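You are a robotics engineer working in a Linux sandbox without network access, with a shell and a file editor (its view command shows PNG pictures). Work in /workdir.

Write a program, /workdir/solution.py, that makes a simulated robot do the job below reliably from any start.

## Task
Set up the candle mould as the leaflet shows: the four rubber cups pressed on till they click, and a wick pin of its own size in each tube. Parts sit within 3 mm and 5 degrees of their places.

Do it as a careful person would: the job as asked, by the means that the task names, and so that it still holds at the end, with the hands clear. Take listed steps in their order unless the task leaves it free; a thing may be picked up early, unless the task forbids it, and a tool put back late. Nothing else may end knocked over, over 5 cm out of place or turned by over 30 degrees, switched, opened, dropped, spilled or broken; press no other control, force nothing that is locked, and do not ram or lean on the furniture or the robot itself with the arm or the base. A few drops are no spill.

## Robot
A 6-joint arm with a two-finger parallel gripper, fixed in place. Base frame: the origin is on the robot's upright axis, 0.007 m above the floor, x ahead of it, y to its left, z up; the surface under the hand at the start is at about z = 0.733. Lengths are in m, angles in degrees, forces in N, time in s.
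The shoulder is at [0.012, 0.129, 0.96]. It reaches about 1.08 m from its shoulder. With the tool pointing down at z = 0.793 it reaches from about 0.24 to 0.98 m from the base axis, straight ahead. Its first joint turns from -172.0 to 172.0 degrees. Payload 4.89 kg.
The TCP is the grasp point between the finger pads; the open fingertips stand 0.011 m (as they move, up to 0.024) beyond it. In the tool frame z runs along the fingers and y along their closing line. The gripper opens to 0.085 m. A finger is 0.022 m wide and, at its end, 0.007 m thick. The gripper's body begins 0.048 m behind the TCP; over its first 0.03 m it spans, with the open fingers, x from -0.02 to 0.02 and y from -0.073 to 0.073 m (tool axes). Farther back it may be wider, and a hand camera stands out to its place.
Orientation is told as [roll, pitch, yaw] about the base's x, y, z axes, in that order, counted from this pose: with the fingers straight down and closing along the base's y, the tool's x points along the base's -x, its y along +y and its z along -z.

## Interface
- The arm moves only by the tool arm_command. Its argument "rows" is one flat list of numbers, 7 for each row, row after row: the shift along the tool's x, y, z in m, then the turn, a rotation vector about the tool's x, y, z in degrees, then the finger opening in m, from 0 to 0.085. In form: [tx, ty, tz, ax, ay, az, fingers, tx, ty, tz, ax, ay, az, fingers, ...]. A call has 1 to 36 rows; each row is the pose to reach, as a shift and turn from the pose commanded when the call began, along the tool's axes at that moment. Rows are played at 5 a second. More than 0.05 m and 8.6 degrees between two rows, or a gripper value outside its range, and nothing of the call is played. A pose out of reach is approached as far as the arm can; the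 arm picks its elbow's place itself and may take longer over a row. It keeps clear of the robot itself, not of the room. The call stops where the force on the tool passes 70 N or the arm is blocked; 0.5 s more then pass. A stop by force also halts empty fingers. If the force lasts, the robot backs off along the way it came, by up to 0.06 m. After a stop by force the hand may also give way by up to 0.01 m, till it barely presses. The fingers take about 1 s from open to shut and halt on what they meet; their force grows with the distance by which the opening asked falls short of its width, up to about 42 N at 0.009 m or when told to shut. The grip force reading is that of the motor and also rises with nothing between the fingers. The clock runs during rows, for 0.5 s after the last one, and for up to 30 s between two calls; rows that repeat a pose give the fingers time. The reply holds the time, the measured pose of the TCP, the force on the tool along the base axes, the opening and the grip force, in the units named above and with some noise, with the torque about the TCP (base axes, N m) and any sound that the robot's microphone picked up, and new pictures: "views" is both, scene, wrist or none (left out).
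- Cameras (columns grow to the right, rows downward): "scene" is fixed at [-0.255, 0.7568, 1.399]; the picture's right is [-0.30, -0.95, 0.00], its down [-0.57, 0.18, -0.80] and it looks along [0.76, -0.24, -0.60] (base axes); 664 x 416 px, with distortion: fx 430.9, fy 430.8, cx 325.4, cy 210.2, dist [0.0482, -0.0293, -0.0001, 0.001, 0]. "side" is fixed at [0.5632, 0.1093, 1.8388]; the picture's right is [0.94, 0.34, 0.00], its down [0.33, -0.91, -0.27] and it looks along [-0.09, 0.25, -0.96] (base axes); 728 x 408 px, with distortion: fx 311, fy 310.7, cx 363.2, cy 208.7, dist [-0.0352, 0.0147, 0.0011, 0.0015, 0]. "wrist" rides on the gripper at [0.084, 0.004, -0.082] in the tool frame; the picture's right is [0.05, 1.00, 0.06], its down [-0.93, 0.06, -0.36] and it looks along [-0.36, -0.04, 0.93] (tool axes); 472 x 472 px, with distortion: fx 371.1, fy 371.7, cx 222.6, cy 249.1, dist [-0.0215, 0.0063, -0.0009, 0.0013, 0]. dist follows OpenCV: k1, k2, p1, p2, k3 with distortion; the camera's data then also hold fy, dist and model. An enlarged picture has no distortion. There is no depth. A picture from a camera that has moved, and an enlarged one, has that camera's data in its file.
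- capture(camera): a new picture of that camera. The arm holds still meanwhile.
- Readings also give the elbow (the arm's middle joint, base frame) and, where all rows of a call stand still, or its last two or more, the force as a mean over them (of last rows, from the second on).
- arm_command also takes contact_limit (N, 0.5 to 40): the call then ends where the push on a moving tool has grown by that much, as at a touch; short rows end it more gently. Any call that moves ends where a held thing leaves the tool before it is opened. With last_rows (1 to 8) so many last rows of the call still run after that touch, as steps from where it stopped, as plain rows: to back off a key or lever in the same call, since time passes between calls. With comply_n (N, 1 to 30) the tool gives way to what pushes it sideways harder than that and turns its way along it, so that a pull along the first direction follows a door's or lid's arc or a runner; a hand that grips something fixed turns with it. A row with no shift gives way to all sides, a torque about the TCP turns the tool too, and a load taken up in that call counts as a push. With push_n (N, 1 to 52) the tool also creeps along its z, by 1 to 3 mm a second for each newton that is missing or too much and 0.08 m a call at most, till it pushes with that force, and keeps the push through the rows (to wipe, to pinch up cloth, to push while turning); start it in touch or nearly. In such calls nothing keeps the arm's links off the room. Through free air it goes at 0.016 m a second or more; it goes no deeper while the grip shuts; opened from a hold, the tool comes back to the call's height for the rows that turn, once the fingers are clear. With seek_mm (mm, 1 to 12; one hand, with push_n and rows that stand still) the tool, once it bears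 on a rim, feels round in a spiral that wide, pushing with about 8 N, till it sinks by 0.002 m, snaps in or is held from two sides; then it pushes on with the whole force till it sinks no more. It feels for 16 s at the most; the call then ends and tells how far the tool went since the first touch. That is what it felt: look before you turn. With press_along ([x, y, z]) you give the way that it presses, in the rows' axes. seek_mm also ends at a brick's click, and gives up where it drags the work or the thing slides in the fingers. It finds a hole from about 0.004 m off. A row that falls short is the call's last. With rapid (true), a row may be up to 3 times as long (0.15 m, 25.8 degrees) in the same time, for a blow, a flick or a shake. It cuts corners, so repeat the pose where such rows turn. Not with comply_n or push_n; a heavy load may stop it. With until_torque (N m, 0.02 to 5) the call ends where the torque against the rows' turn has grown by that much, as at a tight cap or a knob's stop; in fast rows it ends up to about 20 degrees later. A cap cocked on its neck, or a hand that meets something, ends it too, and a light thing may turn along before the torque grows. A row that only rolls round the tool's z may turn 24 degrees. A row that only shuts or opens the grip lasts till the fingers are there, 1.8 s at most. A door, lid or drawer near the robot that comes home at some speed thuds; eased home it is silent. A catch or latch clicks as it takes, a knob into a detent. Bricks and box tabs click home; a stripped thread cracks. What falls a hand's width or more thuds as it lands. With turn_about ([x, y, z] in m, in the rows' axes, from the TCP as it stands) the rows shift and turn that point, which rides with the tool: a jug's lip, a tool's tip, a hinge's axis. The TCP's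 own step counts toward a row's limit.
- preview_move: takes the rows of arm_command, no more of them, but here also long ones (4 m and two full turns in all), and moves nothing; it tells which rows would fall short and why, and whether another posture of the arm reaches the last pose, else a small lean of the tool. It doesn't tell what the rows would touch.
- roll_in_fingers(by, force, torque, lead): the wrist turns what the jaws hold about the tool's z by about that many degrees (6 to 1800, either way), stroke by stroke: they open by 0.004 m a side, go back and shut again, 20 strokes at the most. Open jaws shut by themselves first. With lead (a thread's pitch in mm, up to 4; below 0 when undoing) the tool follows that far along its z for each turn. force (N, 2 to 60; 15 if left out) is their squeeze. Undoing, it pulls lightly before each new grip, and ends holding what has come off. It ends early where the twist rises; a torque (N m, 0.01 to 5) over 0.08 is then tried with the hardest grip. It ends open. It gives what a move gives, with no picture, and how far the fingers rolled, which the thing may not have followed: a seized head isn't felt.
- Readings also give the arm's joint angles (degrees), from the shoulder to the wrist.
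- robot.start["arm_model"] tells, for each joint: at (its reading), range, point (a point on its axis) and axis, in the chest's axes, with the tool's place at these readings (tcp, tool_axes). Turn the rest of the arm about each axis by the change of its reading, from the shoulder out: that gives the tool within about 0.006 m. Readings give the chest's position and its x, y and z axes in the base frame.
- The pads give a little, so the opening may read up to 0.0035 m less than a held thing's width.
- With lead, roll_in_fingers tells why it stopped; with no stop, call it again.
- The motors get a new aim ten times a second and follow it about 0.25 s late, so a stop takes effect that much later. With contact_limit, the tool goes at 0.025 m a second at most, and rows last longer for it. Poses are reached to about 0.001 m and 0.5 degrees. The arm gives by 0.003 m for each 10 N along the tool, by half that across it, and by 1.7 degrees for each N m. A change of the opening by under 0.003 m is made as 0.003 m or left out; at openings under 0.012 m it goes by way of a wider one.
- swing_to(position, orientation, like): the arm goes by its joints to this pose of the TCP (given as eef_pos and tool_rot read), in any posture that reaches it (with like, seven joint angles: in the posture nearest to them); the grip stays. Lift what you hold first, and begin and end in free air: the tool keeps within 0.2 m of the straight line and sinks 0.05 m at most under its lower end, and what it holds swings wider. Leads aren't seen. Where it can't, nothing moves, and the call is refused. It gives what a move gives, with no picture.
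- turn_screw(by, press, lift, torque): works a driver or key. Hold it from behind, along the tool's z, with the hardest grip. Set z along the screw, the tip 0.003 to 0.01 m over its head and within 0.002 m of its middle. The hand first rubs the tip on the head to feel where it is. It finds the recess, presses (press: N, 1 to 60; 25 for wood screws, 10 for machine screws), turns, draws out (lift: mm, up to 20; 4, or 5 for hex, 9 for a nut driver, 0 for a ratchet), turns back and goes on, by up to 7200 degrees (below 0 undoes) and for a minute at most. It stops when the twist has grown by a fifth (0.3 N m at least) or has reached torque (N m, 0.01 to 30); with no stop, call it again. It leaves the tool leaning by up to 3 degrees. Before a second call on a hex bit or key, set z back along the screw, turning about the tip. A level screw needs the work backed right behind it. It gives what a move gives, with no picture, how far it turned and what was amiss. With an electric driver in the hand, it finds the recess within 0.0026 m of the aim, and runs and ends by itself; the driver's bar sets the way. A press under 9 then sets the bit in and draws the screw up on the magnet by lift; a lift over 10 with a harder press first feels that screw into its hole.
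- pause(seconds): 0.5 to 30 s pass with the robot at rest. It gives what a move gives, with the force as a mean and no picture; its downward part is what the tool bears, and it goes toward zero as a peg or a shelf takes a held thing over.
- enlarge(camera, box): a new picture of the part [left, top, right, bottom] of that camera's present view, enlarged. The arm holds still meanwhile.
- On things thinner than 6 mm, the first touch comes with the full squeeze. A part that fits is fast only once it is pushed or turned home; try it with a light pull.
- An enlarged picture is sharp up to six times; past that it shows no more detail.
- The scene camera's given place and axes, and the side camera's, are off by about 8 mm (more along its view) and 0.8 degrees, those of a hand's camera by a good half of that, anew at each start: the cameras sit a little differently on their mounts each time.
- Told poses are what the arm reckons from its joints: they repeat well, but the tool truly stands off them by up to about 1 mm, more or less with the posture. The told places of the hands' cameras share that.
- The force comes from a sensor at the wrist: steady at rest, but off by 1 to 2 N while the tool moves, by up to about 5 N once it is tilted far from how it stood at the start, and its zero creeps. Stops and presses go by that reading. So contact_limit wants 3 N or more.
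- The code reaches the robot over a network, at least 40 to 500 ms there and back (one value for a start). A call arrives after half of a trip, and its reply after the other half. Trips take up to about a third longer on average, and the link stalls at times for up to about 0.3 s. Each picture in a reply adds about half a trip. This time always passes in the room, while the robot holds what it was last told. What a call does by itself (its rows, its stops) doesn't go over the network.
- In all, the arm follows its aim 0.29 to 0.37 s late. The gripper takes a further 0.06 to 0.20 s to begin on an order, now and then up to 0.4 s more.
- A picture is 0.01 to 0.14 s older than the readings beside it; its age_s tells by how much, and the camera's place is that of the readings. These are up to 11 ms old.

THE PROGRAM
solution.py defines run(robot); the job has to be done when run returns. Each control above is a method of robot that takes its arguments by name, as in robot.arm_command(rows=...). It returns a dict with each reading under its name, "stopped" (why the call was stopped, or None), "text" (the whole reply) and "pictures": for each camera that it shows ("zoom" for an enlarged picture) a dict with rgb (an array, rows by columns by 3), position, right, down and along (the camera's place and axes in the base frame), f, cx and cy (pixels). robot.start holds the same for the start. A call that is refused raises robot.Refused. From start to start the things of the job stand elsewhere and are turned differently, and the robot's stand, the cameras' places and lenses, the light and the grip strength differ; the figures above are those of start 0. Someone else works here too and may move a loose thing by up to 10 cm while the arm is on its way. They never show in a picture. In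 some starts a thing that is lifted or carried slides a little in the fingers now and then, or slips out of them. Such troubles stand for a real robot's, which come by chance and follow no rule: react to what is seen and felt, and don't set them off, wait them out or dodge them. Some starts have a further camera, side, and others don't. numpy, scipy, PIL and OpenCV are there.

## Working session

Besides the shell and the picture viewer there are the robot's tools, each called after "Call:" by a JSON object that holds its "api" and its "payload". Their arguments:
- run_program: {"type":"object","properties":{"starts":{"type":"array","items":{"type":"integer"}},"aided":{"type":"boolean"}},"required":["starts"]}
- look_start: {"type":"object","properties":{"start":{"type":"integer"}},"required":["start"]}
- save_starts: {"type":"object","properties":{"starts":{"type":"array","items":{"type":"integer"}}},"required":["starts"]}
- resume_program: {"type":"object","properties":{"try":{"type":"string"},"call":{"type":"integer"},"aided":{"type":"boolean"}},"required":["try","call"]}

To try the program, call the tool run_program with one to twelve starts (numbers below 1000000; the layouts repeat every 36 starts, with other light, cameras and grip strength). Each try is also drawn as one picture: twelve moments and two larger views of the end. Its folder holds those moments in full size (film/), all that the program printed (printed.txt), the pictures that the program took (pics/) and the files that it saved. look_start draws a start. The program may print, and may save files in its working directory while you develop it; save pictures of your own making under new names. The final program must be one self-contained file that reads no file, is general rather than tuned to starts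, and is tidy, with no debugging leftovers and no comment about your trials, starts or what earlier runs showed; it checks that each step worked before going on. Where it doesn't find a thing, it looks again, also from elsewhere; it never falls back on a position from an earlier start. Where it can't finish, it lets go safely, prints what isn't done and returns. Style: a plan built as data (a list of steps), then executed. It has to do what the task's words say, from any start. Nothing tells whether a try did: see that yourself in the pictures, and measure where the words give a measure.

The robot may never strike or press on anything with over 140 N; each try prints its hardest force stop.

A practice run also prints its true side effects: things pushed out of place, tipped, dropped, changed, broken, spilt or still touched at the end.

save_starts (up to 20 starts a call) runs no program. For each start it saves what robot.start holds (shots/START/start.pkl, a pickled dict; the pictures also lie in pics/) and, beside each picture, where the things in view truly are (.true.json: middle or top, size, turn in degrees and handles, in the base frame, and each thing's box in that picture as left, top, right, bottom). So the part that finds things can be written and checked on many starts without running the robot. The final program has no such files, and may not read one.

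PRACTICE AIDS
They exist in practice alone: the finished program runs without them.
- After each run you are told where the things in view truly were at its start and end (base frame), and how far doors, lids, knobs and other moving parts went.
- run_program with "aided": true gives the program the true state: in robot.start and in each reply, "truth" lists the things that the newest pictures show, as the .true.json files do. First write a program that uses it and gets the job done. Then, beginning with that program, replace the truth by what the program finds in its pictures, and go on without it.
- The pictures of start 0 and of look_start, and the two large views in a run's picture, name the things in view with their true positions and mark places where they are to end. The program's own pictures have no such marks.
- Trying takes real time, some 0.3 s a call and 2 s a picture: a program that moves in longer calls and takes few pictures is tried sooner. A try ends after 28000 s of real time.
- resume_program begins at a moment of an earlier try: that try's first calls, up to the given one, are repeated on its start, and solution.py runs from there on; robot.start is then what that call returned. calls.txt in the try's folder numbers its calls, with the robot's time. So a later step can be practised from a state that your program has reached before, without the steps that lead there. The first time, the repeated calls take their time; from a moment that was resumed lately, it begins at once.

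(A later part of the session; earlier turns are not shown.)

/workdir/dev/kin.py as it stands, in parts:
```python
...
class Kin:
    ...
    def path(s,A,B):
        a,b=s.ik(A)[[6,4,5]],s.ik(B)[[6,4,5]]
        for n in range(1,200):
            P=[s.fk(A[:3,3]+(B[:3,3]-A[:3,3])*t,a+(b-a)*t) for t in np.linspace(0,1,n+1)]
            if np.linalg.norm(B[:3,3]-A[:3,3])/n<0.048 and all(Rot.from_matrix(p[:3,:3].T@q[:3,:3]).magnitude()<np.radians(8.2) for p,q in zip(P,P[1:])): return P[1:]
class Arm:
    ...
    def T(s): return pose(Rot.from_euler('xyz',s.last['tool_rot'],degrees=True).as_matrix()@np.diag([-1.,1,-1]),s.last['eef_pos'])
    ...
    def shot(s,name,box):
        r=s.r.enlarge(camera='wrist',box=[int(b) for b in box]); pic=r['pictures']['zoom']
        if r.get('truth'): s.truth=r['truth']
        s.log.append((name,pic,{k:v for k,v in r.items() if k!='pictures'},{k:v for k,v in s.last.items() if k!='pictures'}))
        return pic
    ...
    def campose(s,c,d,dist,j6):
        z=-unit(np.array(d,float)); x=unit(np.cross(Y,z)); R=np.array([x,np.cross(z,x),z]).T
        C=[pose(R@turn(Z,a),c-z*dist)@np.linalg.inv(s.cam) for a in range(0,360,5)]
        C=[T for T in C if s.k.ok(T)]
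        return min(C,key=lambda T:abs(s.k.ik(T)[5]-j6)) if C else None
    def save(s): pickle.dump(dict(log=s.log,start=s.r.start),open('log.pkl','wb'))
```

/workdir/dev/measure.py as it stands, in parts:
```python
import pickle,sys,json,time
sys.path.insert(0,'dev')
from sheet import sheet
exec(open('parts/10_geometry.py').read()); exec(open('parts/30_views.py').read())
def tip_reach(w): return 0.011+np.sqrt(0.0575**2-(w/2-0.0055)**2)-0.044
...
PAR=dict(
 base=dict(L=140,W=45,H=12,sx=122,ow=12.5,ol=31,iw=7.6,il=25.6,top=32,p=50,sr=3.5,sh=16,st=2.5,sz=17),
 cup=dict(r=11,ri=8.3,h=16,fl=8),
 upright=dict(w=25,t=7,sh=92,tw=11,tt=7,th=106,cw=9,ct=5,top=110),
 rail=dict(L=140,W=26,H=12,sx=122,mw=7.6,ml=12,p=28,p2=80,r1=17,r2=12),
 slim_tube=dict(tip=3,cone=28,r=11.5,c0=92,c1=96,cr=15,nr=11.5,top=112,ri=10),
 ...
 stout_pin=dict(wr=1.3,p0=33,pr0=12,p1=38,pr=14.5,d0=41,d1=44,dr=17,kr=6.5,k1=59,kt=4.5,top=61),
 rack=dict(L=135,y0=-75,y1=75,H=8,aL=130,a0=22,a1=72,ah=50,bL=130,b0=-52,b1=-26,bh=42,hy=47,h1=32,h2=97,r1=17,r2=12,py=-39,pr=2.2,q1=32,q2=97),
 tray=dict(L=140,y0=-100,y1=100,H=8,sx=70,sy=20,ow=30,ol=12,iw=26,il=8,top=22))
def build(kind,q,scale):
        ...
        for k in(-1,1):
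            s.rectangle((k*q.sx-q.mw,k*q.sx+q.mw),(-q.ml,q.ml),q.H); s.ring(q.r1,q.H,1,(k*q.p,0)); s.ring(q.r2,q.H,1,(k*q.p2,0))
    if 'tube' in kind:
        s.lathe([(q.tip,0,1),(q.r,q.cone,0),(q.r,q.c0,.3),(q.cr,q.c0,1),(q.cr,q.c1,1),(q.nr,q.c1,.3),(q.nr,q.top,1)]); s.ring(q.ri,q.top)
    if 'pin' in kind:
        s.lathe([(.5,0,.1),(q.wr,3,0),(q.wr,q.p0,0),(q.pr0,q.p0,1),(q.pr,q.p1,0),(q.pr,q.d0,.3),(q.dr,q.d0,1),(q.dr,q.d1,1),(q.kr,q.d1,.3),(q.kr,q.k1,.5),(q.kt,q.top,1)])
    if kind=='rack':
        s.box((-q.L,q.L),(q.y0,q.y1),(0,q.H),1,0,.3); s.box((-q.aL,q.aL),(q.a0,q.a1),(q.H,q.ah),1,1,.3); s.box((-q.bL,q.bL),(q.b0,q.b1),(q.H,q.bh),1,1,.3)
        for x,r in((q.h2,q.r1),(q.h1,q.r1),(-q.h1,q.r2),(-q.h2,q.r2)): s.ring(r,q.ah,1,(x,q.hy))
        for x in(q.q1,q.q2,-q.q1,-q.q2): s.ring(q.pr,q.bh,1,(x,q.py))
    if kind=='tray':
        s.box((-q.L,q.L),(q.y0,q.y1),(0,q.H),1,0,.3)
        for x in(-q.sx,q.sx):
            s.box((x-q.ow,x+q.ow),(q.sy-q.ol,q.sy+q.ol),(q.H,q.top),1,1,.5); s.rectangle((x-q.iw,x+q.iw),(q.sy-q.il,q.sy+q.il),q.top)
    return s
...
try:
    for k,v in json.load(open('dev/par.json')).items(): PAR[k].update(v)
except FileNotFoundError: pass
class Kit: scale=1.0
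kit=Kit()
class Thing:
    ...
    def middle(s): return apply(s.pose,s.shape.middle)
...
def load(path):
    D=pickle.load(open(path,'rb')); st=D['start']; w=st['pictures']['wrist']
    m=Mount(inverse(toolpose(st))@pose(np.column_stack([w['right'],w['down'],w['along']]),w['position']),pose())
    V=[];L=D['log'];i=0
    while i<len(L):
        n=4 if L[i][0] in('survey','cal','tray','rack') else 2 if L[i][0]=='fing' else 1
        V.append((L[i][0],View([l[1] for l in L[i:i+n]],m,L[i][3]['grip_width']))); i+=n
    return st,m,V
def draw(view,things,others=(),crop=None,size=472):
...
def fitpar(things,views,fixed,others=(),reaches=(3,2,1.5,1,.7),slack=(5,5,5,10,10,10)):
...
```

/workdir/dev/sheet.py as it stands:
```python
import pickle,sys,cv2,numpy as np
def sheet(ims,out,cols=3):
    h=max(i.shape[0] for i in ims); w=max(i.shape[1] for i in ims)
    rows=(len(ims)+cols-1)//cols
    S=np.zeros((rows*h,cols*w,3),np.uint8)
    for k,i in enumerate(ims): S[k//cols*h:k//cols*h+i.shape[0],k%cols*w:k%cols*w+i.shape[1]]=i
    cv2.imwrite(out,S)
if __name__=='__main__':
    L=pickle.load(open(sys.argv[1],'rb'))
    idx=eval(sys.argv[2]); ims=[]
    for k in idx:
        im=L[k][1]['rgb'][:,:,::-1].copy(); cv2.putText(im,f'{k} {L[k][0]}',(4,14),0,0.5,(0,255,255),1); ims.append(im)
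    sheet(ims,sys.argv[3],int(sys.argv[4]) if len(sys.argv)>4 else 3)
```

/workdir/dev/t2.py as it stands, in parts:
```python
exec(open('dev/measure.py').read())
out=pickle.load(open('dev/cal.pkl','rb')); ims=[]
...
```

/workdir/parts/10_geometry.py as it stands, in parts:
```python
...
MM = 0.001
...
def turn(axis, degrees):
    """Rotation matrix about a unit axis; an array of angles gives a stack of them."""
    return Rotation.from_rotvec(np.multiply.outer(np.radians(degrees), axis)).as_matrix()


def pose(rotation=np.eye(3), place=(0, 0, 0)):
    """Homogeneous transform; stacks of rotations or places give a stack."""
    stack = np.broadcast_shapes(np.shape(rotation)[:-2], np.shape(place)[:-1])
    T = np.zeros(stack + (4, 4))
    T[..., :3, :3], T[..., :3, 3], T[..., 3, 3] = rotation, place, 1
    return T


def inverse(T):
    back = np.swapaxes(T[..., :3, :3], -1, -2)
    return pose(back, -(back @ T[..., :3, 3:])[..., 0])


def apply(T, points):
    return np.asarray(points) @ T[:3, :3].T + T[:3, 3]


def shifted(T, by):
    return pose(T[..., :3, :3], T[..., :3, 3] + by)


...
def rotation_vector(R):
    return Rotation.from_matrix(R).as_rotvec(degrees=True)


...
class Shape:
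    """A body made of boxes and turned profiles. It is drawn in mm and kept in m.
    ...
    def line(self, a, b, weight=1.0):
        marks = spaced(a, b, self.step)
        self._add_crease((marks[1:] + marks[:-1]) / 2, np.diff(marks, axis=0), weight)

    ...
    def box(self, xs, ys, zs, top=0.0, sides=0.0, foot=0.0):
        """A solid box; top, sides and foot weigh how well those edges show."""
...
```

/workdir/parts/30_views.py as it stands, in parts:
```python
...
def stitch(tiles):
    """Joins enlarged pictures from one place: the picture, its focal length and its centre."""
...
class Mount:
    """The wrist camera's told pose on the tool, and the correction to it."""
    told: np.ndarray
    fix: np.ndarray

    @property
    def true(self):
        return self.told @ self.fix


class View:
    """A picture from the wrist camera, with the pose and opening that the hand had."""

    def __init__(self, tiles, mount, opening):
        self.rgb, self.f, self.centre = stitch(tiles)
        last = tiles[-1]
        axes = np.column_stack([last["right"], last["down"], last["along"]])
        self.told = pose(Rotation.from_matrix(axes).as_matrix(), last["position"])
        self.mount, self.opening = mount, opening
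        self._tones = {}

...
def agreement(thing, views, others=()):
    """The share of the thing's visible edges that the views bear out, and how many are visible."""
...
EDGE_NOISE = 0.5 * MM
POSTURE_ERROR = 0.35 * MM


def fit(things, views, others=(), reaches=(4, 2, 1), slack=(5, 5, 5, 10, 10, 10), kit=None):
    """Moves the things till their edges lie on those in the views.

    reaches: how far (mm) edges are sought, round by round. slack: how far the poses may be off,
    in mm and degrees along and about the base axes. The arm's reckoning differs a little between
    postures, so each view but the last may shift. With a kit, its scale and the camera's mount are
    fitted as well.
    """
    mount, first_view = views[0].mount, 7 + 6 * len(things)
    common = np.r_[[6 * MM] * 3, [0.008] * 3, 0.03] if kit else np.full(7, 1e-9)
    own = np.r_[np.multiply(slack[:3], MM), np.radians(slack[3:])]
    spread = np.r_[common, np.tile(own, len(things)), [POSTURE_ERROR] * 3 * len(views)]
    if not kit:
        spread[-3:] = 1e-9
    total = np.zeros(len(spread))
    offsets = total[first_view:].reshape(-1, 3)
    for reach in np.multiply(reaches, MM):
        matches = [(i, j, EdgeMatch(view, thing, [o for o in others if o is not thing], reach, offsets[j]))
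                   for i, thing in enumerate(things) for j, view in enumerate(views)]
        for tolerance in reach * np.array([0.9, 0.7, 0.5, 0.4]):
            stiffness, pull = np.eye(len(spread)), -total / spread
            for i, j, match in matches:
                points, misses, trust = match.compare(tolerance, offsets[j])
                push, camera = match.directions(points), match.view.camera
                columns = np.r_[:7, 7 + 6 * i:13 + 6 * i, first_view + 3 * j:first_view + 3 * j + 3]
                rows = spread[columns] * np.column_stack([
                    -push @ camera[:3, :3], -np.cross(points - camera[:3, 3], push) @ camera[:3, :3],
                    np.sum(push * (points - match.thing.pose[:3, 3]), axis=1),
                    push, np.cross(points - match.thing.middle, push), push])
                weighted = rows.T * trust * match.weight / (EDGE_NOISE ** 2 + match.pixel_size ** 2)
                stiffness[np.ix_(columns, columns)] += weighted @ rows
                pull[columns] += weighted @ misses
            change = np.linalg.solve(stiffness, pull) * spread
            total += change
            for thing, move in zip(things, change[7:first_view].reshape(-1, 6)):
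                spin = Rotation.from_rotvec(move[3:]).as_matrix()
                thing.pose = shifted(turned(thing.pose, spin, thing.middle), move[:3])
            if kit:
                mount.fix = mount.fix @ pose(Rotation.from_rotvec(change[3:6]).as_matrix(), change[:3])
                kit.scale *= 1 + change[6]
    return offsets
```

View /workdir/v/a.png

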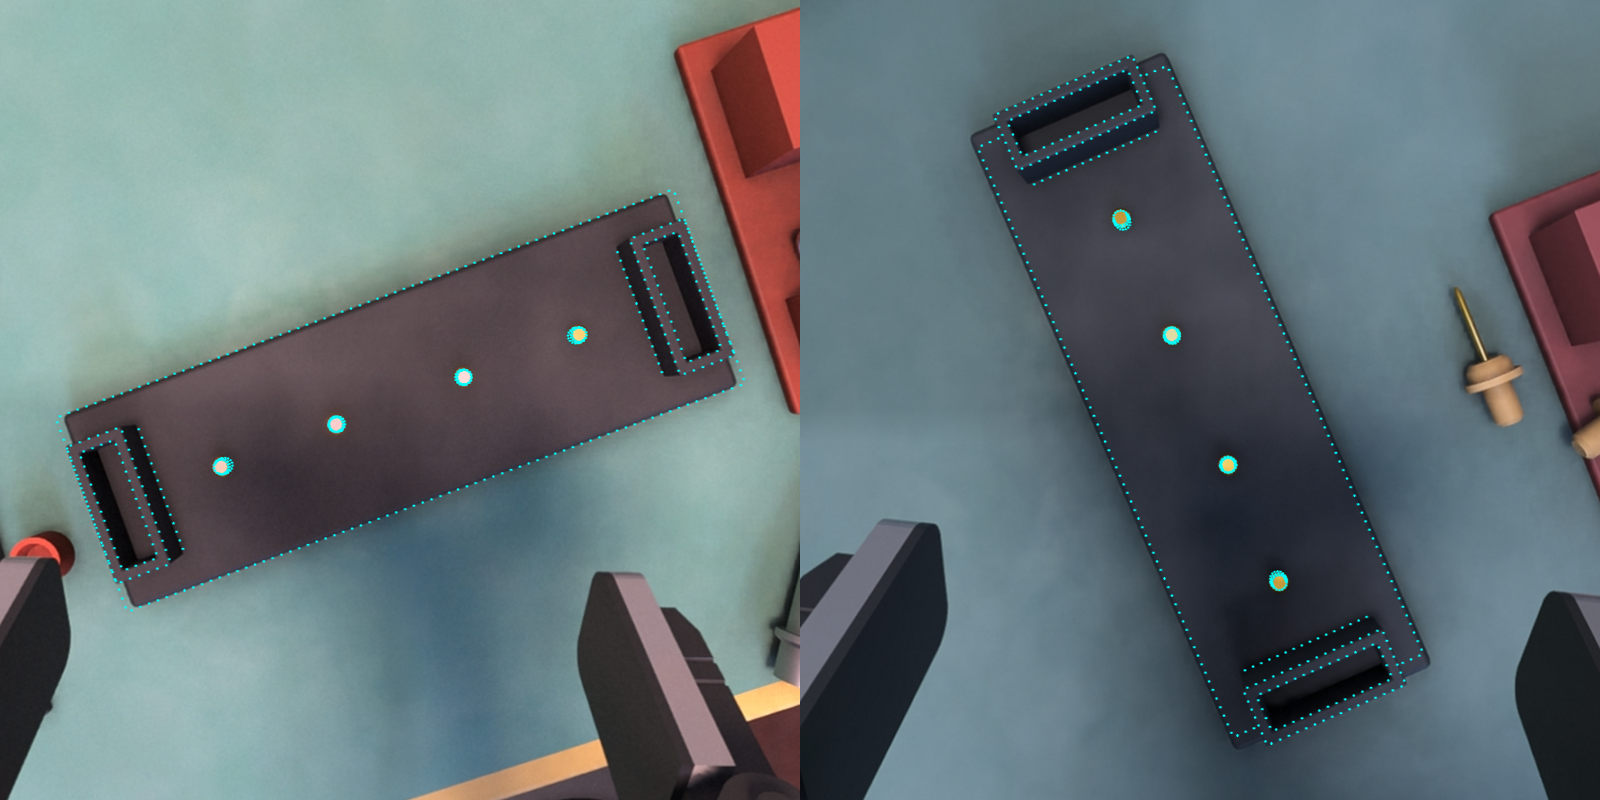

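```bash
cd /workdir; python3 - <<'E'
s=open('parts/30_views.py').read()
s=s.replace('''    """The wrist camera's told pose on the tool, and the correction to it."""
    told: np.ndarray
    fix: np.ndarray
''','''    """The wrist camera's told pose on the tool, and the corrections to it and to the lens."""
    told: np.ndarray
    fix: np.ndarray
    lens: np.ndarray
''')
s=s.replace('''        self.rgb, self.f, self.centre = stitch(tiles)''','''        self.rgb, self.told_f, self.told_centre = stitch(tiles)''')
s=s.replace('''    @property
    def camera(self):''','''    @property
    def f(self):
        return self.told_f * (1 + self.mount.lens[0])

    @property
    def centre(self):
        return self.told_centre + self.told_f * self.mount.lens[1:]

    @property
    def camera(self):''')
s=s.replace("7 + 6 * len(things)","10 + 6 * len(things)").replace("np.r_[[6 * MM] * 3, [0.008] * 3, 0.03] if kit else np.full(7, 1e-9)","np.r_[[5 * MM] * 3, [0.007] * 3, 0.03, CENTRE_ERROR, CENTRE_ERROR, 0.03] if kit else np.full(10, 1e-9)")
s=s.replace("np.r_[:7, 7 + 6 * i:13 + 6 * i,","np.r_[:10, 10 + 6 * i:16 + 6 * i,").replace("change[7:first_view]","change[10:first_view]").replace("kit.scale *= 1 + change[6]","mount.lens = mount.lens + change[6:9]\n                kit.scale *= 1 + change[9]")
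s=s.replace('''                rows = spread[columns] * np.column_stack([
                    -push @ camera[:3, :3], -np.cross(points - camera[:3, 3], push) @ camera[:3, :3],
''','''                local, sideways = apply(inverse(camera), points), push @ camera[:3, :3]
                rows = spread[columns] * np.column_stack([
                    -sideways, -np.cross(local, sideways),
                    -sideways[:, 2] * local[:, 2], sideways[:, :2] * local[:, 2:],
''').replace("POSTURE_ERROR = 0.35 * MM","POSTURE_ERROR = 0.35 * MM\nCENTRE_ERROR = 0.01")
open('parts/30_views.py','w').write(s)
s=open('dev/measure.py').read()
s=s.replace("w['position']),pose())","w['position']),pose(),np.zeros(3))").replace("import pickle,","import os\nos.environ['OPENBLAS_NUM_THREADS']='1'\nimport pickle,")
s=s.replace("class Kit:","np.set_printoptions(suppress=True,linewidth=160)\nclass Kit:")
open('dev/measure.py','w').write(s)
E
cat > dev/t1.py <<'E'
exec(open('dev/measure.py').read())
old=pickle.load(open('dev/cal.pkl','rb')); out={}
for p in old:
    st,m,V=load(f'runs/{p}/log.pkl'); m.fix,kit.scale,q,T=old[p]; B=Thing('base',T)
    m.lens[0]=q['sx']/122-1
    PAR['base'].update(L=139.5,W=44.5,H=11.5,sx=122,ow=11.7,ol=29.5,iw=7.6,il=25.6,top=32,p=29,p2=81,sr=3.6,sh=17,st=3,sz=18.7)
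    S=[v for n,v in V if n in('sock','cal','survey','rack','tray')]
    for it in range(3):
        off=fit([B],S,reaches=(4,2,1) if it==0 else (1.5,1),kit=kit,slack=(5,5,5,.01,.01,3))
    fitpar([B],S,['sx','top'],slack=(5,5,5,.01,.01,3),reaches=(1,.7))
    b=[t for t in st['truth'] if 'base' in t['name']][0]
    print('fix',(m.fix[:3,3]*1000).round(2),rotation_vector(m.fix[:3,:3]).round(2),m.lens.round(4),'off rms',(off*1000).std(0).round(2),b['centre'],b['foot_top_z'],b['size'][0],round(kit.scale*0.28,4))
    out[p]=(m.fix,m.lens,kit.scale,B.pose)
pickle.dump(out,open('dev/cal2.pkl','wb'))
E
time python3 dev/t1.py
```

```text
base {'L': 139.39, 'W': 44.64, 'H': 11.58, 'sx': 122.0, 'ow': 11.66, 'ol': 29.59, 'iw': 7.64, 'il': 25.45, 'top': 32.0, 'p': 28.97, 'sr': 3.62, 'sh': 16.91, 'st': 2.99, 'sz': 18.61, 'p2': 80.95}
  middle [0.5138 0.5152 0.7544] foot 0.7383 tilt 0.08 yaw -44.02 agree [   0.73 4771.9 ]
fix [ 1.78 -2.18 -9.94] [ 0.44  0.11 -0.44] [-0.0008 -0.0004 -0.0017] off rms [0.1  0.12 0.1 ] [0.514, 0.515, 0.754] [0.738, 0.77] 0.279 0.2795
base {'L': 139.4, 'W': 44.74, 'H': 11.49, 'sx': 122.0, 'ow': 11.69, 'ol': 29.52, 'iw': 7.68, 'il': 25.49, 'top': 32.0, 'p': 28.95, 'sr': 3.24, 'sh': 17.34, 'st': 3.08, 'sz': 18.55, 'p2': 80.87}
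  middle [0.5138 0.5155 0.7542] foot 0.7381 tilt 0.04 yaw -43.98 agree [   0.75 3176.73]
fix [  1.93  -1.84 -10.36] [ 0.42  0.12 -0.48] [ 0.0007  0.0003 -0.0004] off rms [0.1  0.1  0.16] [0.514, 0.515, 0.754] [0.738, 0.77] 0.279 0.2796
base {'L': 139.37, 'W': 44.56, 'H': 11.78, 'sx': 122.0, 'ow': 11.69, 'ol': 29.4, 'iw': 7.62, 'il': 25.58, 'top': 32.0, 'p': 28.97, 'sr': 3.27, 'sh': 16.79, 'st': 3.0, 'sz': 18.68, 'p2': 80.91}
  middle [0.6695 0.4406 0.7509] foot 0.7348 tilt 0.24 yaw 22.10 agree [   0.75 3007.58]
fix [-0.43 -5.25  0.98] [-0.1   0.19 -0.55] [-0.0037 -0.0014 -0.0021] off rms [0.22 0.34 0.33] [0.67, 0.439, 0.752] [0.736, 0.768] 0.276 0.2764
base {'L': 139.26, 'W': 44.49, 'H': 12.05, 'sx': 122.0, 'ow': 11.76, 'ol': 29.49, 'iw': 7.54, 'il': 25.58, 'top': 32.0, 'p': 28.95, 'sr': 3.4, 'sh': 16.76, 'st': 3.01, 'sz': 18.65, 'p2': 80.89}
  middle [ 0.6877 -0.0005  0.7456] foot 0.7295 tilt 0.11 yaw 3.37 agree [   0.75 2503.12]
fix [1.84 3.46 7.25] [ 0.3   0.38 -0.07] [ 0.0031  0.002  -0.0003] off rms [0.12 0.07 0.1 ] [0.688, -0.002, 0.746] [0.73, 0.762] 0.278 0.2778
base {'L': 139.35, 'W': 44.59, 'H': 11.87, 'sx': 122.0, 'ow': 11.74, 'ol': 29.4, 'iw': 7.55, 'il': 25.59, 'top': 32.0, 'p': 28.98, 'sr': 3.31, 'sh': 17.01, 'st': 3.09, 'sz': 18.67, 'p2': 80.85}
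  middle [0.5392 0.5291 0.7587] foot 0.7436 tilt 0.08 yaw -132.40 agree [   0.78 2736.83]
fix [ 3.6  -3.42 -1.54] [-0.25 -0.64 -0.41] [ 0.0004 -0.002  -0.0015] off rms [0.1  0.14 0.1 ] [0.539, 0.529, 0.76] [0.745, 0.775] 0.262 0.2614
real	0m19.237s
user	0m19.550s
sys	0m0.805s
```

```bash
cd /workdir; python3 - <<'E'
s=open('parts/30_views.py').read()
s=s.replace(''', and the corrections to it and to the lens."""
    told: np.ndarray
    fix: np.ndarray
    lens: np.ndarray
''',''', and the correction to it."""
    told: np.ndarray
    fix: np.ndarray
''')
s=s.replace('''self.rgb, self.told_f, self.told_centre =''','''self.rgb, self.f, self.centre =''')
a=s.index('    @property\n    def f(self)'); b=s.index('    @property\n    def camera(self)'); s=s[:a]+s[b:]
s=s.replace("10 + 6 * len(things)","7 + 6 * len(things)").replace("np.r_[[5 * MM] * 3, [0.007] * 3, 0.03, CENTRE_ERROR, CENTRE_ERROR, 0.03] if kit else np.full(10, 1e-9)","np.r_[4 * MM, 4 * MM, 8 * MM, [0.008] * 3, 0.03] if kit else np.full(7, 1e-9)")
s=s.replace("np.r_[:10, 10 + 6 * i:16 + 6 * i,","np.r_[:7, 7 + 6 * i:13 + 6 * i,").replace("change[10:first_view]","change[7:first_view]").replace("mount.lens = mount.lens + change[6:9]\n                kit.scale *= 1 + change[9]","kit.scale *= 1 + change[6]")
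s=s.replace('''                    -sideways[:, 2] * local[:, 2], sideways[:, :2] * local[:, 2:],
''','').replace("\nCENTRE_ERROR = 0.01","")
open('parts/30_views.py','w').write(s)
s=open('dev/measure.py').read()
s=s.replace(",pose(),np.zeros(3))",",pose())")
open('dev/measure.py','w').write(s)
import json
json.dump({'base':dict(L=139.4,W=44.6,H=11.7,sx=122,ow=11.7,ol=29.5,iw=7.6,il=25.55,top=32,p=29,p2=81,sr=3.6,sh=16.9,st=3,sz=18.65)},open('dev/par.json','w'))
E
cat > dev/t2.py <<'E'
exec(open('dev/measure.py').read())
st,m,V=load('runs/005_start1/log.pkl'); m.fix,_,kit.scale,T=pickle.load(open('dev/cal2.pkl','rb'))['005_start1']; B=Thing('base',T)
G=lambda *a:[v for n,v in V if n in a]
fit([B],G('sock','cal','rack','tray'),reaches=(1.5,1,1),kit=kit,slack=(5,5,5,.01,.01,3)); print(kit.scale,m.fix[:3,3])
tr=lambda n:[t for t in st['truth'] if n in t['name']]
def make(kind,t,views):
    best=[]
    for yaw in ([t['yaw']] if t['tilt']<5 else t['yaw']+np.arange(0,360,10)):
        o=Thing(kind,pose(turn(Z,yaw)@turn(Y,t['tilt']))); o.pose=shifted(o.pose,t['centre']-o.middle); best.append((agreement(o,views[:5])[0],yaw,o))
    print(kind,t['yaw'],max(best)[:2],t['centre'],t['tilt']); return max(best)[2]
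ims=[]; TH={}
for kind,ts,views,fixed,show in [('cup',[tr('cup')[1]],G('cup'),[],[2]),('upright',[tr('upright')[1]],G('upright'),['top'],[2]),('rail',tr('rail'),G('rail'),[],[2]),
   ('slim_tube',tr('slim pewter')[:1],G('slim tube'),['top'],[0]),('stout_tube',tr('stout pewter')[1:],G('stout tube'),['top'],[1]),('slim_pin',tr('slim wick'),G('slim pin'),[],[0]),('stout_pin',tr('stout wick'),G('stout pin'),[],[0])]:
    if kind=='rail': PAR[kind].update(p=29,p2=81)
    th=[make(kind,t,views) for t in ts]; fitpar(th,views,fixed); TH[kind]=[t.pose for t in th]
    ims+=[draw(views[k],th) for k in show]
r=tr('rail')[0]
tray=Thing('tray',pose(turn(Z,r['yaw']),np.r_[r['centre'][:2],0.738]-turn(Z,r['yaw'])@Y*0.075))
ims.append(draw(G('tray')[-1],[tray]))
rack=Thing('rack',pose(turn(Z,r['yaw']),[0.74,0.31,0.738])); ims.append(draw(G('rack')[0],[rack]))
sheet(ims,'v/a.png'); pickle.dump((m.fix,kit.scale,TH,PAR),open('dev/m1.pkl','wb'))
E
time python3 dev/t2.py
```

```text
0.9980098497246811 [ 0.00182306 -0.00200186 -0.01010843]
cup 56.0 (np.float64(0.9284101408079396), 56.0) [0.312, 0.67, 0.754] 0
cup {'r': 10.97, 'ri': 8.37, 'h': 15.85, 'fl': 8.0}
  middle [0.3117 0.6698 0.7553] foot 0.7474 tilt 0.11 yaw 51.89 agree [  0.94 544.31]
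upright 133.0 (np.float64(0.37826563062707086), 133.0) [0.355, 0.72, 0.801] 0
upright {'w': 24.79, 't': 6.69, 'sh': 89.37, 'tw': 11.97, 'tt': 6.64, 'th': 108.01, 'cw': 10.04, 'ct': 6.56, 'top': 110.0}
  middle [0.3552 0.7201 0.8019] foot 0.7469 tilt 0.27 yaw 133.69 agree [   0.67 1210.38]
rail -47.0 (np.float64(0.6004348876466241), -47.0) [0.364, 0.824, 0.76] 0
rail {'L': 139.85, 'W': 25.86, 'H': 10.86, 'sx': 121.99, 'mw': 7.68, 'ml': 12.61, 'p': 29.02, 'p2': 80.97, 'r1': 16.78, 'r2': 11.78}
  middle [0.3634 0.8243 0.761 ] foot 0.7555 tilt 0.06 yaw -46.51 agree [   0.87 1644.9 ]
slim_tube -80.0 (np.float64(0.49946055536042844), np.float64(190.0)) [0.535, 0.319, 0.751] 86
slim_tube {'tip': 3.02, 'cone': 27.93, 'r': 10.99, 'c0': 91.97, 'c1': 95.04, 'cr': 14.95, 'nr': 11.78, 'top': 112.0, 'ri': 10.37}
  middle [0.5345 0.3187 0.7512] foot 0.7385 tilt 86.49 yaw 113.39 agree [   0.88 1124.72]
stout_tube 145.0 (np.float64(0.5908495666458328), 145.0) [0.696, 0.223, 0.794] 0
stout_tube {'tip': 2.98, 'cone': 27.89, 'r': 15.99, 'c0': 92.08, 'c1': 94.96, 'cr': 19.98, 'nr': 16.78, 'top': 112.0, 'ri': 15.25}
  middle [0.6959 0.223  0.7949] foot 0.739 tilt 0.01 yaw 129.47 agree [   0.83 1416.19]
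slim_pin -108.0 (np.float64(0.564330190280589), np.float64(2.0)) [0.659, 0.234, 0.747] 74
slim_pin -62.0 (np.float64(0.6289066499200281), np.float64(88.0)) [0.609, 0.223, 0.754] 110
slim_pin {'wr': 1.46, 'p0': 33.07, 'pr0': 7.26, 'p1': 36.14, 'pr': 9.31, 'd0': 40.07, 'd1': 43.16, 'dr': 11.96, 'kr': 5.99, 'k1': 59.14, 'kt': 3.95, 'top': 61.15}
  middle [0.659  0.2339 0.7477] foot 0.7387 tilt 74.60 yaw -36.24 agree [  0.86 971.5 ]
  middle [0.6086 0.2232 0.7542] foot 0.7387 tilt 110.22 yaw -66.55 agree [  0.93 998.67]
stout_pin -105.0 (np.float64(0.6523718887702601), np.float64(-55.0)) [0.841, 0.142, 0.759] 124
stout_pin -125.0 (np.float64(0.4788536285643661), np.float64(-35.0)) [0.931, 0.27, 0.75] 68
stout_pin {'wr': 1.47, 'p0': 33.08, 'pr0': 12.26, 'p1': 36.19, 'pr': 14.3, 'd0': 40.07, 'd1': 43.14, 'dr': 16.95, 'kr': 5.98, 'k1': 59.13, 'kt': 3.94, 'top': 61.14}
  middle [0.8404 0.1418 0.7598] foot 0.7388 tilt 123.69 yaw 120.26 agree [  0.88 926.18]
  middle [0.9315 0.2702 0.7504] foot 0.7383 tilt 68.07 yaw -61.90 agree [  0.89 881.36]
real	0m12.396s
user	0m12.118s
sys	0m0.551s
```

View /workdir/v/a.png

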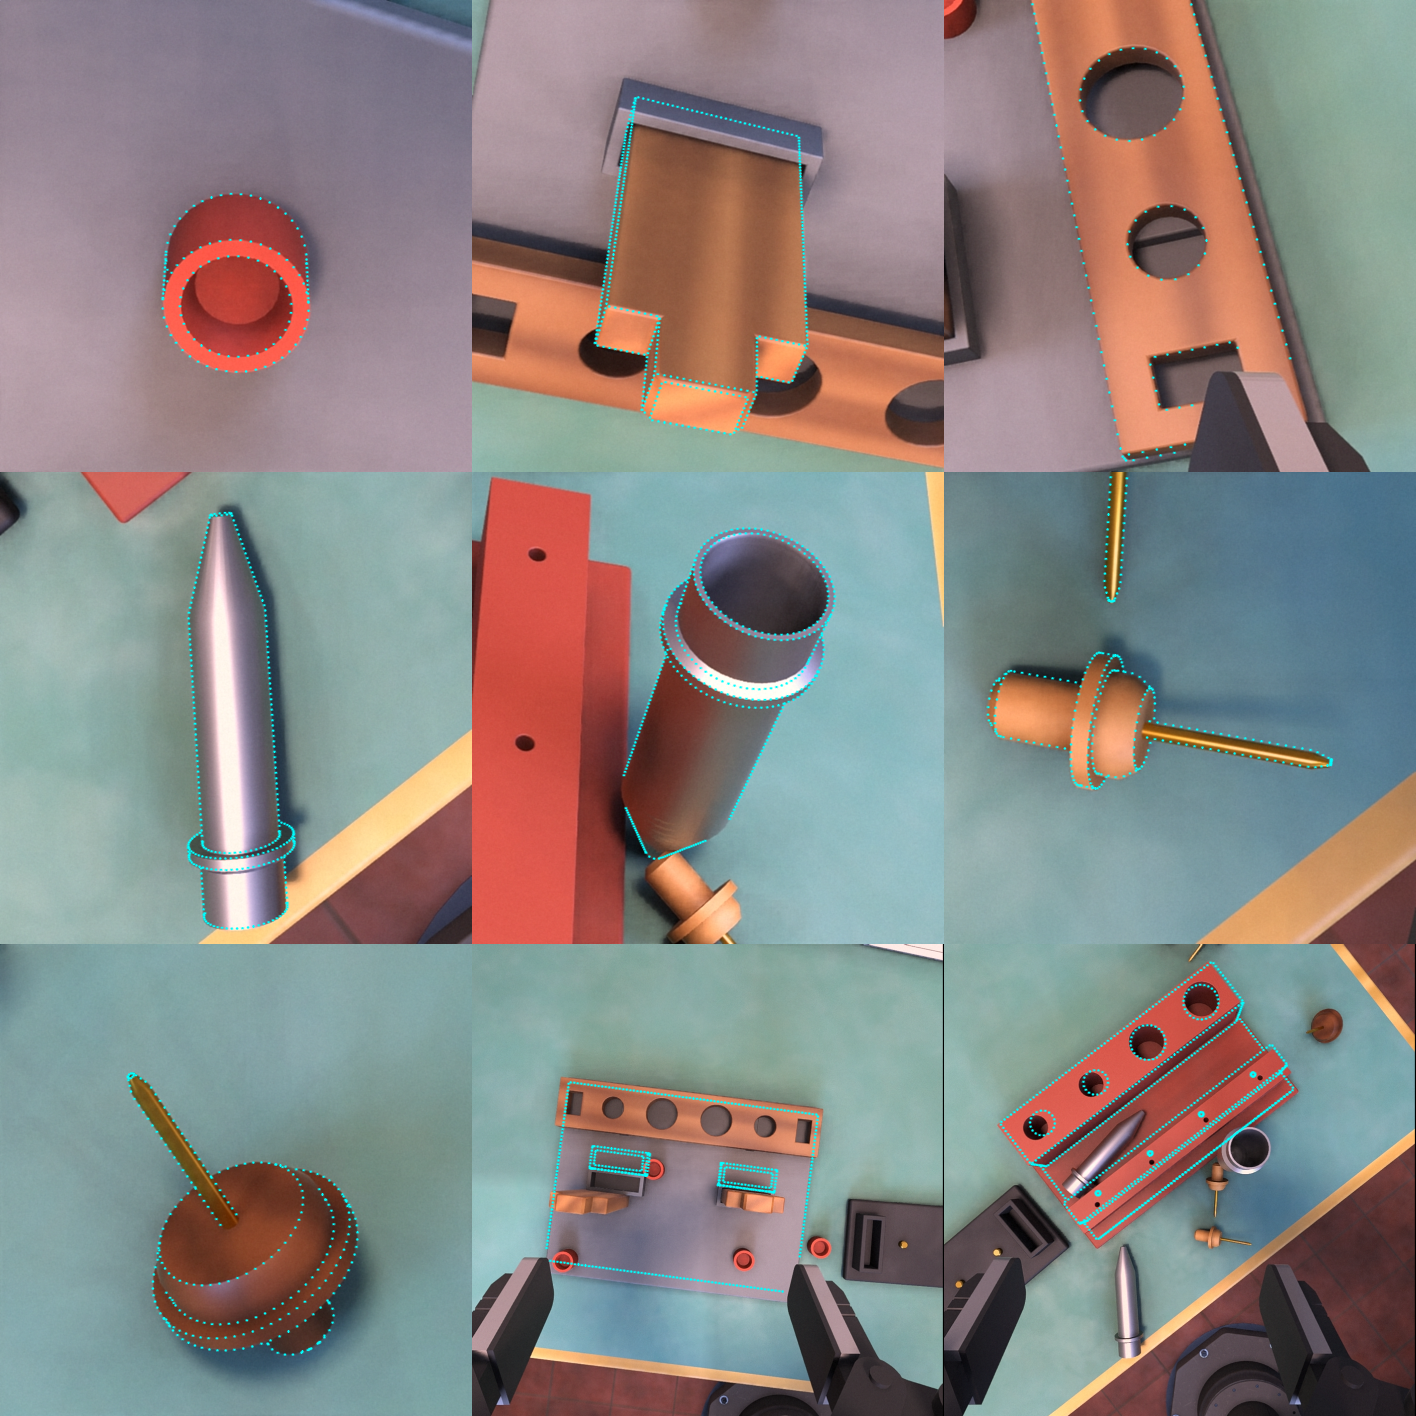

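```bash
cd /workdir; python3 - <<'E'
s=open('dev/measure.py').read()
s=s.replace("((q.h2,q.r1),(q.h1,q.r1),(-q.h1,q.r2),(-q.h2,q.r2))","((q.h2,q.r1),(q.h1,q.r1),(-q.h3,q.r2),(-q.h4,q.r2))").replace("h1=32,h2=97,","h1=32,h2=97,h3=34,h4=102,")
s=s.replace("    return s\nPAR['base']","""    if kind=='pads':
        for k in(-1,1):
            for y in(k*q.h,k*(q.h+q.t)):
                s.line((q.w,y,q.z0+2),(q.w,y,q.z1-8)); s.line((-q.w+5,y,q.z1),(q.w-5,y,q.z1),float(y==k*q.h))
            s.line((-q.w,k*q.h,q.z0+2),(-q.w,k*q.h,q.z1-8)); s.line((-q.w,k*q.h,q.z0),(q.w,k*q.h,q.z0)); s.line((q.w,k*q.h,q.z0),(q.w,k*(q.h+q.t),q.z0))
        s.box((-1,1),(-1,1),(-1,1))
    return s
PAR['pads']=dict(h=42.7,t=5,w=11,z0=-26.5,z1=11)
PAR['base']""")
open('dev/measure.py','w').write(s)
E
cat > dev/t3.py <<'E'
exec(open('dev/measure.py').read())
st,m,V=load('runs/005_start1/log.pkl'); m.fix,kit.scale,TH,P0=pickle.load(open('dev/m1.pkl','rb'))
for k in TH: PAR[k]=P0[k]
G=lambda *a:[v for n,v in V if n in a]
rail=Thing('rail',TH['rail'][0]); yaw=-46.5
PAR['tray'].update(L=145,y0=-107,y1=107,sy=0,sx=70,top=22)
tray=Thing('tray',pose(turn(Z,yaw),np.r_[rail.middle[:2],0.739]-turn(Z,yaw)@Y*0.076))
PAR['rack'].update(y0=-77,y1=77,b0=-58,b1=-30,py=-44,a0=25,a1=76,hy=50,bh=40)
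rack=Thing('rack',pose(turn(Z,yaw),np.array([0.74,0.31,0.7387])-turn(Z,yaw)@Y*0.003))
for t,vs,oth in((rack,G('rack'),[]),(tray,G('tray'),[rail])):
    q=PAR[t.kind]
    for rep in range(2):
      for a in q:
        if a=='H': continue
        x0=q[a]; sc=[]
        for x in x0+np.arange(-7.5,8,1.5)*(1 if abs(x0)>15 or a=='sy' else .2): q[a]=x; sc.append((agreement(t,vs,oth)[0],x))
        q[a]=max(sc)[1]
    fitpar([t],vs,['y0'],oth,slack=(5,5,.01,.01,.01,3))
print('rail in tray',apply(inverse(tray.pose),rail.pose[:3,3])*1000, 'upright',apply(inverse(tray.pose),TH['upright'][0][:3,3])*1000)
ims=[draw(G('rack')[k],[rack],crop=rack,size=560) for k in(1,2)]+[draw(G('tray')[k],[tray],[rail],crop=tray,size=560) for k in(2,3)]
hs=hand_shape; E0=Shape(); E0.box((0,1),(0,1),(-500,-499)); hand_shape=lambda w:E0
cal=pickle.load(open('dev/cal2.pkl','rb'))
for p in cal:
    st,m,V=load(f'runs/{p}/log.pkl'); m.fix,_,kit.scale,T=cal[p]; B=Thing('base',T); hand_shape=hs
    fit([B],G('sock','cal','rack','tray','survey'),reaches=(1.5,1,1),kit=kit,slack=(5,5,5,.01,.01,3)); kit.scale=1; hand_shape=lambda w:E0
    vs=G('cal')
    for v in vs: v.told=m.told
    PAR['pads']=dict(h=42.7,t=5,w=11,z0=-26.5,z1=11)
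    pads=Thing('pads',pose()); fitpar([pads],vs,['z1','h'],slack=(2,2,2,.001,.001,.001),reaches=(2,1,.5)); print(vs[0].opening,m.told[:3,3])
    if p in('005_start1','004_start21'): ims.append(cv2.resize(draw(vs[2],[pads],size=1100)[540:,:560],(560,560)))
sheet(ims,'v/a.png')
E
time python3 dev/t3.py
```

```text
rack {'L': 141.68, 'y0': -78.5, 'y1': 80.46, 'H': 6.38, 'aL': 131.85, 'a0': 26.86, 'a1': 76.91, 'ah': 48.4, 'bL': 131.84, 'b0': -58.44, 'b1': -28.52, 'bh': 41.69, 'hy': 51.94, 'h1': 32.59, 'h2': 100.83, 'h3': 35.66, 'h4': 103.92, 'r1': 16.97, 'r2': 11.97, 'py': -43.48, 'pr': 2.38, 'q1': 32.5, 'q2': 100.73}
  middle [0.7382 0.3091 0.7629] foot 0.7385 tilt 0.10 yaw -46.51 agree [   0.76 3009.52]
tray {'L': 139.15, 'y0': -111.5, 'y1': 103.17, 'H': 7.06, 'sx': 65.63, 'sy': -1.93, 'ow': 25.36, 'ol': 11.89, 'iw': 21.68, 'il': 8.16, 'top': 23.44}
  middle [0.3053 0.7694 0.7507] foot 0.7389 tilt 0.03 yaw -46.51 agree [   0.56 1571.15]
rail in tray [ 0.11806549 75.76117836 16.52176572] upright [70.12673878 -1.65817699  7.98776508]
pads {'h': 42.7, 't': 6.65, 'w': 10.97, 'z0': -26.47, 'z1': 11.0}
  middle [-0.0001  0.0002  0.0003] foot -0.0007 tilt 0.00 yaw -0.00 agree [  0.91 706.37]
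0.0853 [ 0.0837997  -0.00024626 -0.0776    ]
pads {'h': 42.7, 't': 6.65, 'w': 10.97, 'z0': -26.46, 'z1': 11.0}
  middle [-0.0002  0.0003  0.0003] foot -0.0007 tilt 0.00 yaw -0.00 agree [  0.91 706.36]
0.0853 [ 0.0837997  -0.00024626 -0.0776    ]
pads {'h': 42.7, 't': 6.62, 'w': 11.0, 'z0': -26.57, 'z1': 11.0}
  middle [ 0.     -0.0007  0.0005] foot -0.0005 tilt 0.00 yaw 0.00 agree [  0.9  707.13]
0.0853 [ 0.08053641 -0.00204032 -0.08005956]
pads {'h': 42.7, 't': 6.66, 'w': 10.97, 'z0': -26.48, 'z1': 11.0}
  middle [-0.0005  0.0002  0.0006] foot -0.0004 tilt 0.00 yaw 0.00 agree [  0.94 675.89]
0.0851 [ 0.08431226 -0.00695286 -0.0792    ]
pads {'h': 42.7, 't': 6.64, 'w': 10.97, 'z0': -26.5, 'z1': 11.0}
  middle [-0.0005 -0.0002  0.0008] foot -0.0002 tilt 0.00 yaw 0.00 agree [  0.92 656.69]
0.0853 [ 0.0768     -0.00203421 -0.07689657]
real	0m47.605s
user	0m47.869s
sys	0m0.960s
```

View /workdir/v/a.png

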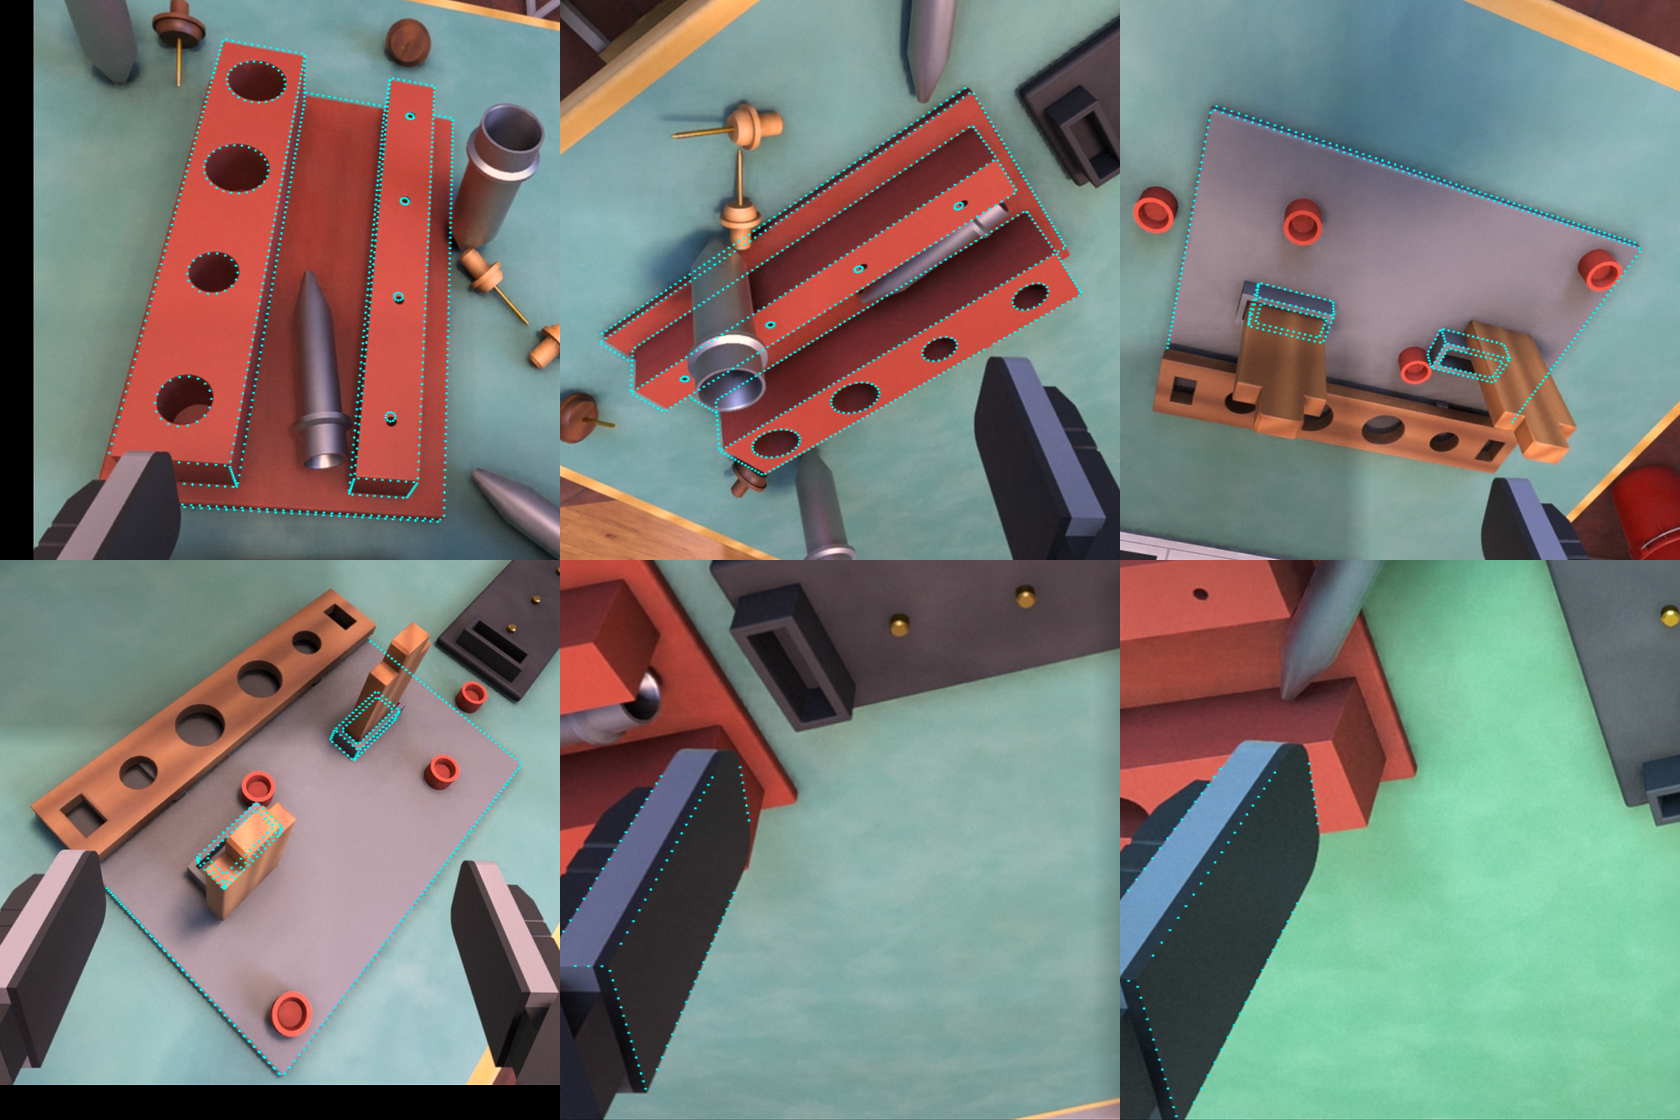

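```bash
cd /workdir; df -h . | tail -1; du -sh runs/005_start1; ls runs/005_start1/pics/*zoom.png | wc -l; grep -c enlarge runs/005_start1/calls.txt
cp parts/30_views.py dev/views_old.py; cp parts/10_geometry.py dev/geom_old.py; sed -i "s#parts/10_geometry.py#dev/geom_old.py#; s#parts/30_views.py#dev/views_old.py#" dev/measure.py
cat dev/kin.py > solution.py; cat >> solution.py <<'E'
import sys
def run(robot):
    sys.stdout=open('out.txt','w',buffering=1)
    A=Arm(robot); T=robot.start['truth']
    b=[t for t in T if 'base' in t['name']]
    c=np.array(b[0]['centre']); az=np.degrees(np.arctan2(c[1],c[0]))
    a0=np.degrees(np.arctan2(A.T[1,3],A.T[0,3]))
    st=[a for a in a0+18*np.arange(-8,9) if abs(a-az)<=45]
    if a0>az: st=st[::-1]
    for a in st:
        P=A.campose(turn(Z,a)@[0.82,0,0.74],Z,0.55,-170)
        A.rows(A.k.path(A.T,P)+[P])
        for x in (0,228):
            for y in (0,228): A.shot('survey',[x,y,x+244,y+244])
    for tilt,bear,j6 in [(25,60,-165),(28,180,-110),(25,-70,-40)]:
        P=A.campose(c,turn(Z,az+bear)@turn(Y,tilt)@Z,0.32,j6)
        if P is None: continue
        A.rows(A.k.path(A.T,P)+[P])
        for x in (0,228):
            for y in (0,228): A.shot('cal',[x,y,x+244,y+244])
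    A.save()
E
```

```text
/dev/vda        252G  1.9G   80G   3% /
134M	runs/005_start1
135
135
```

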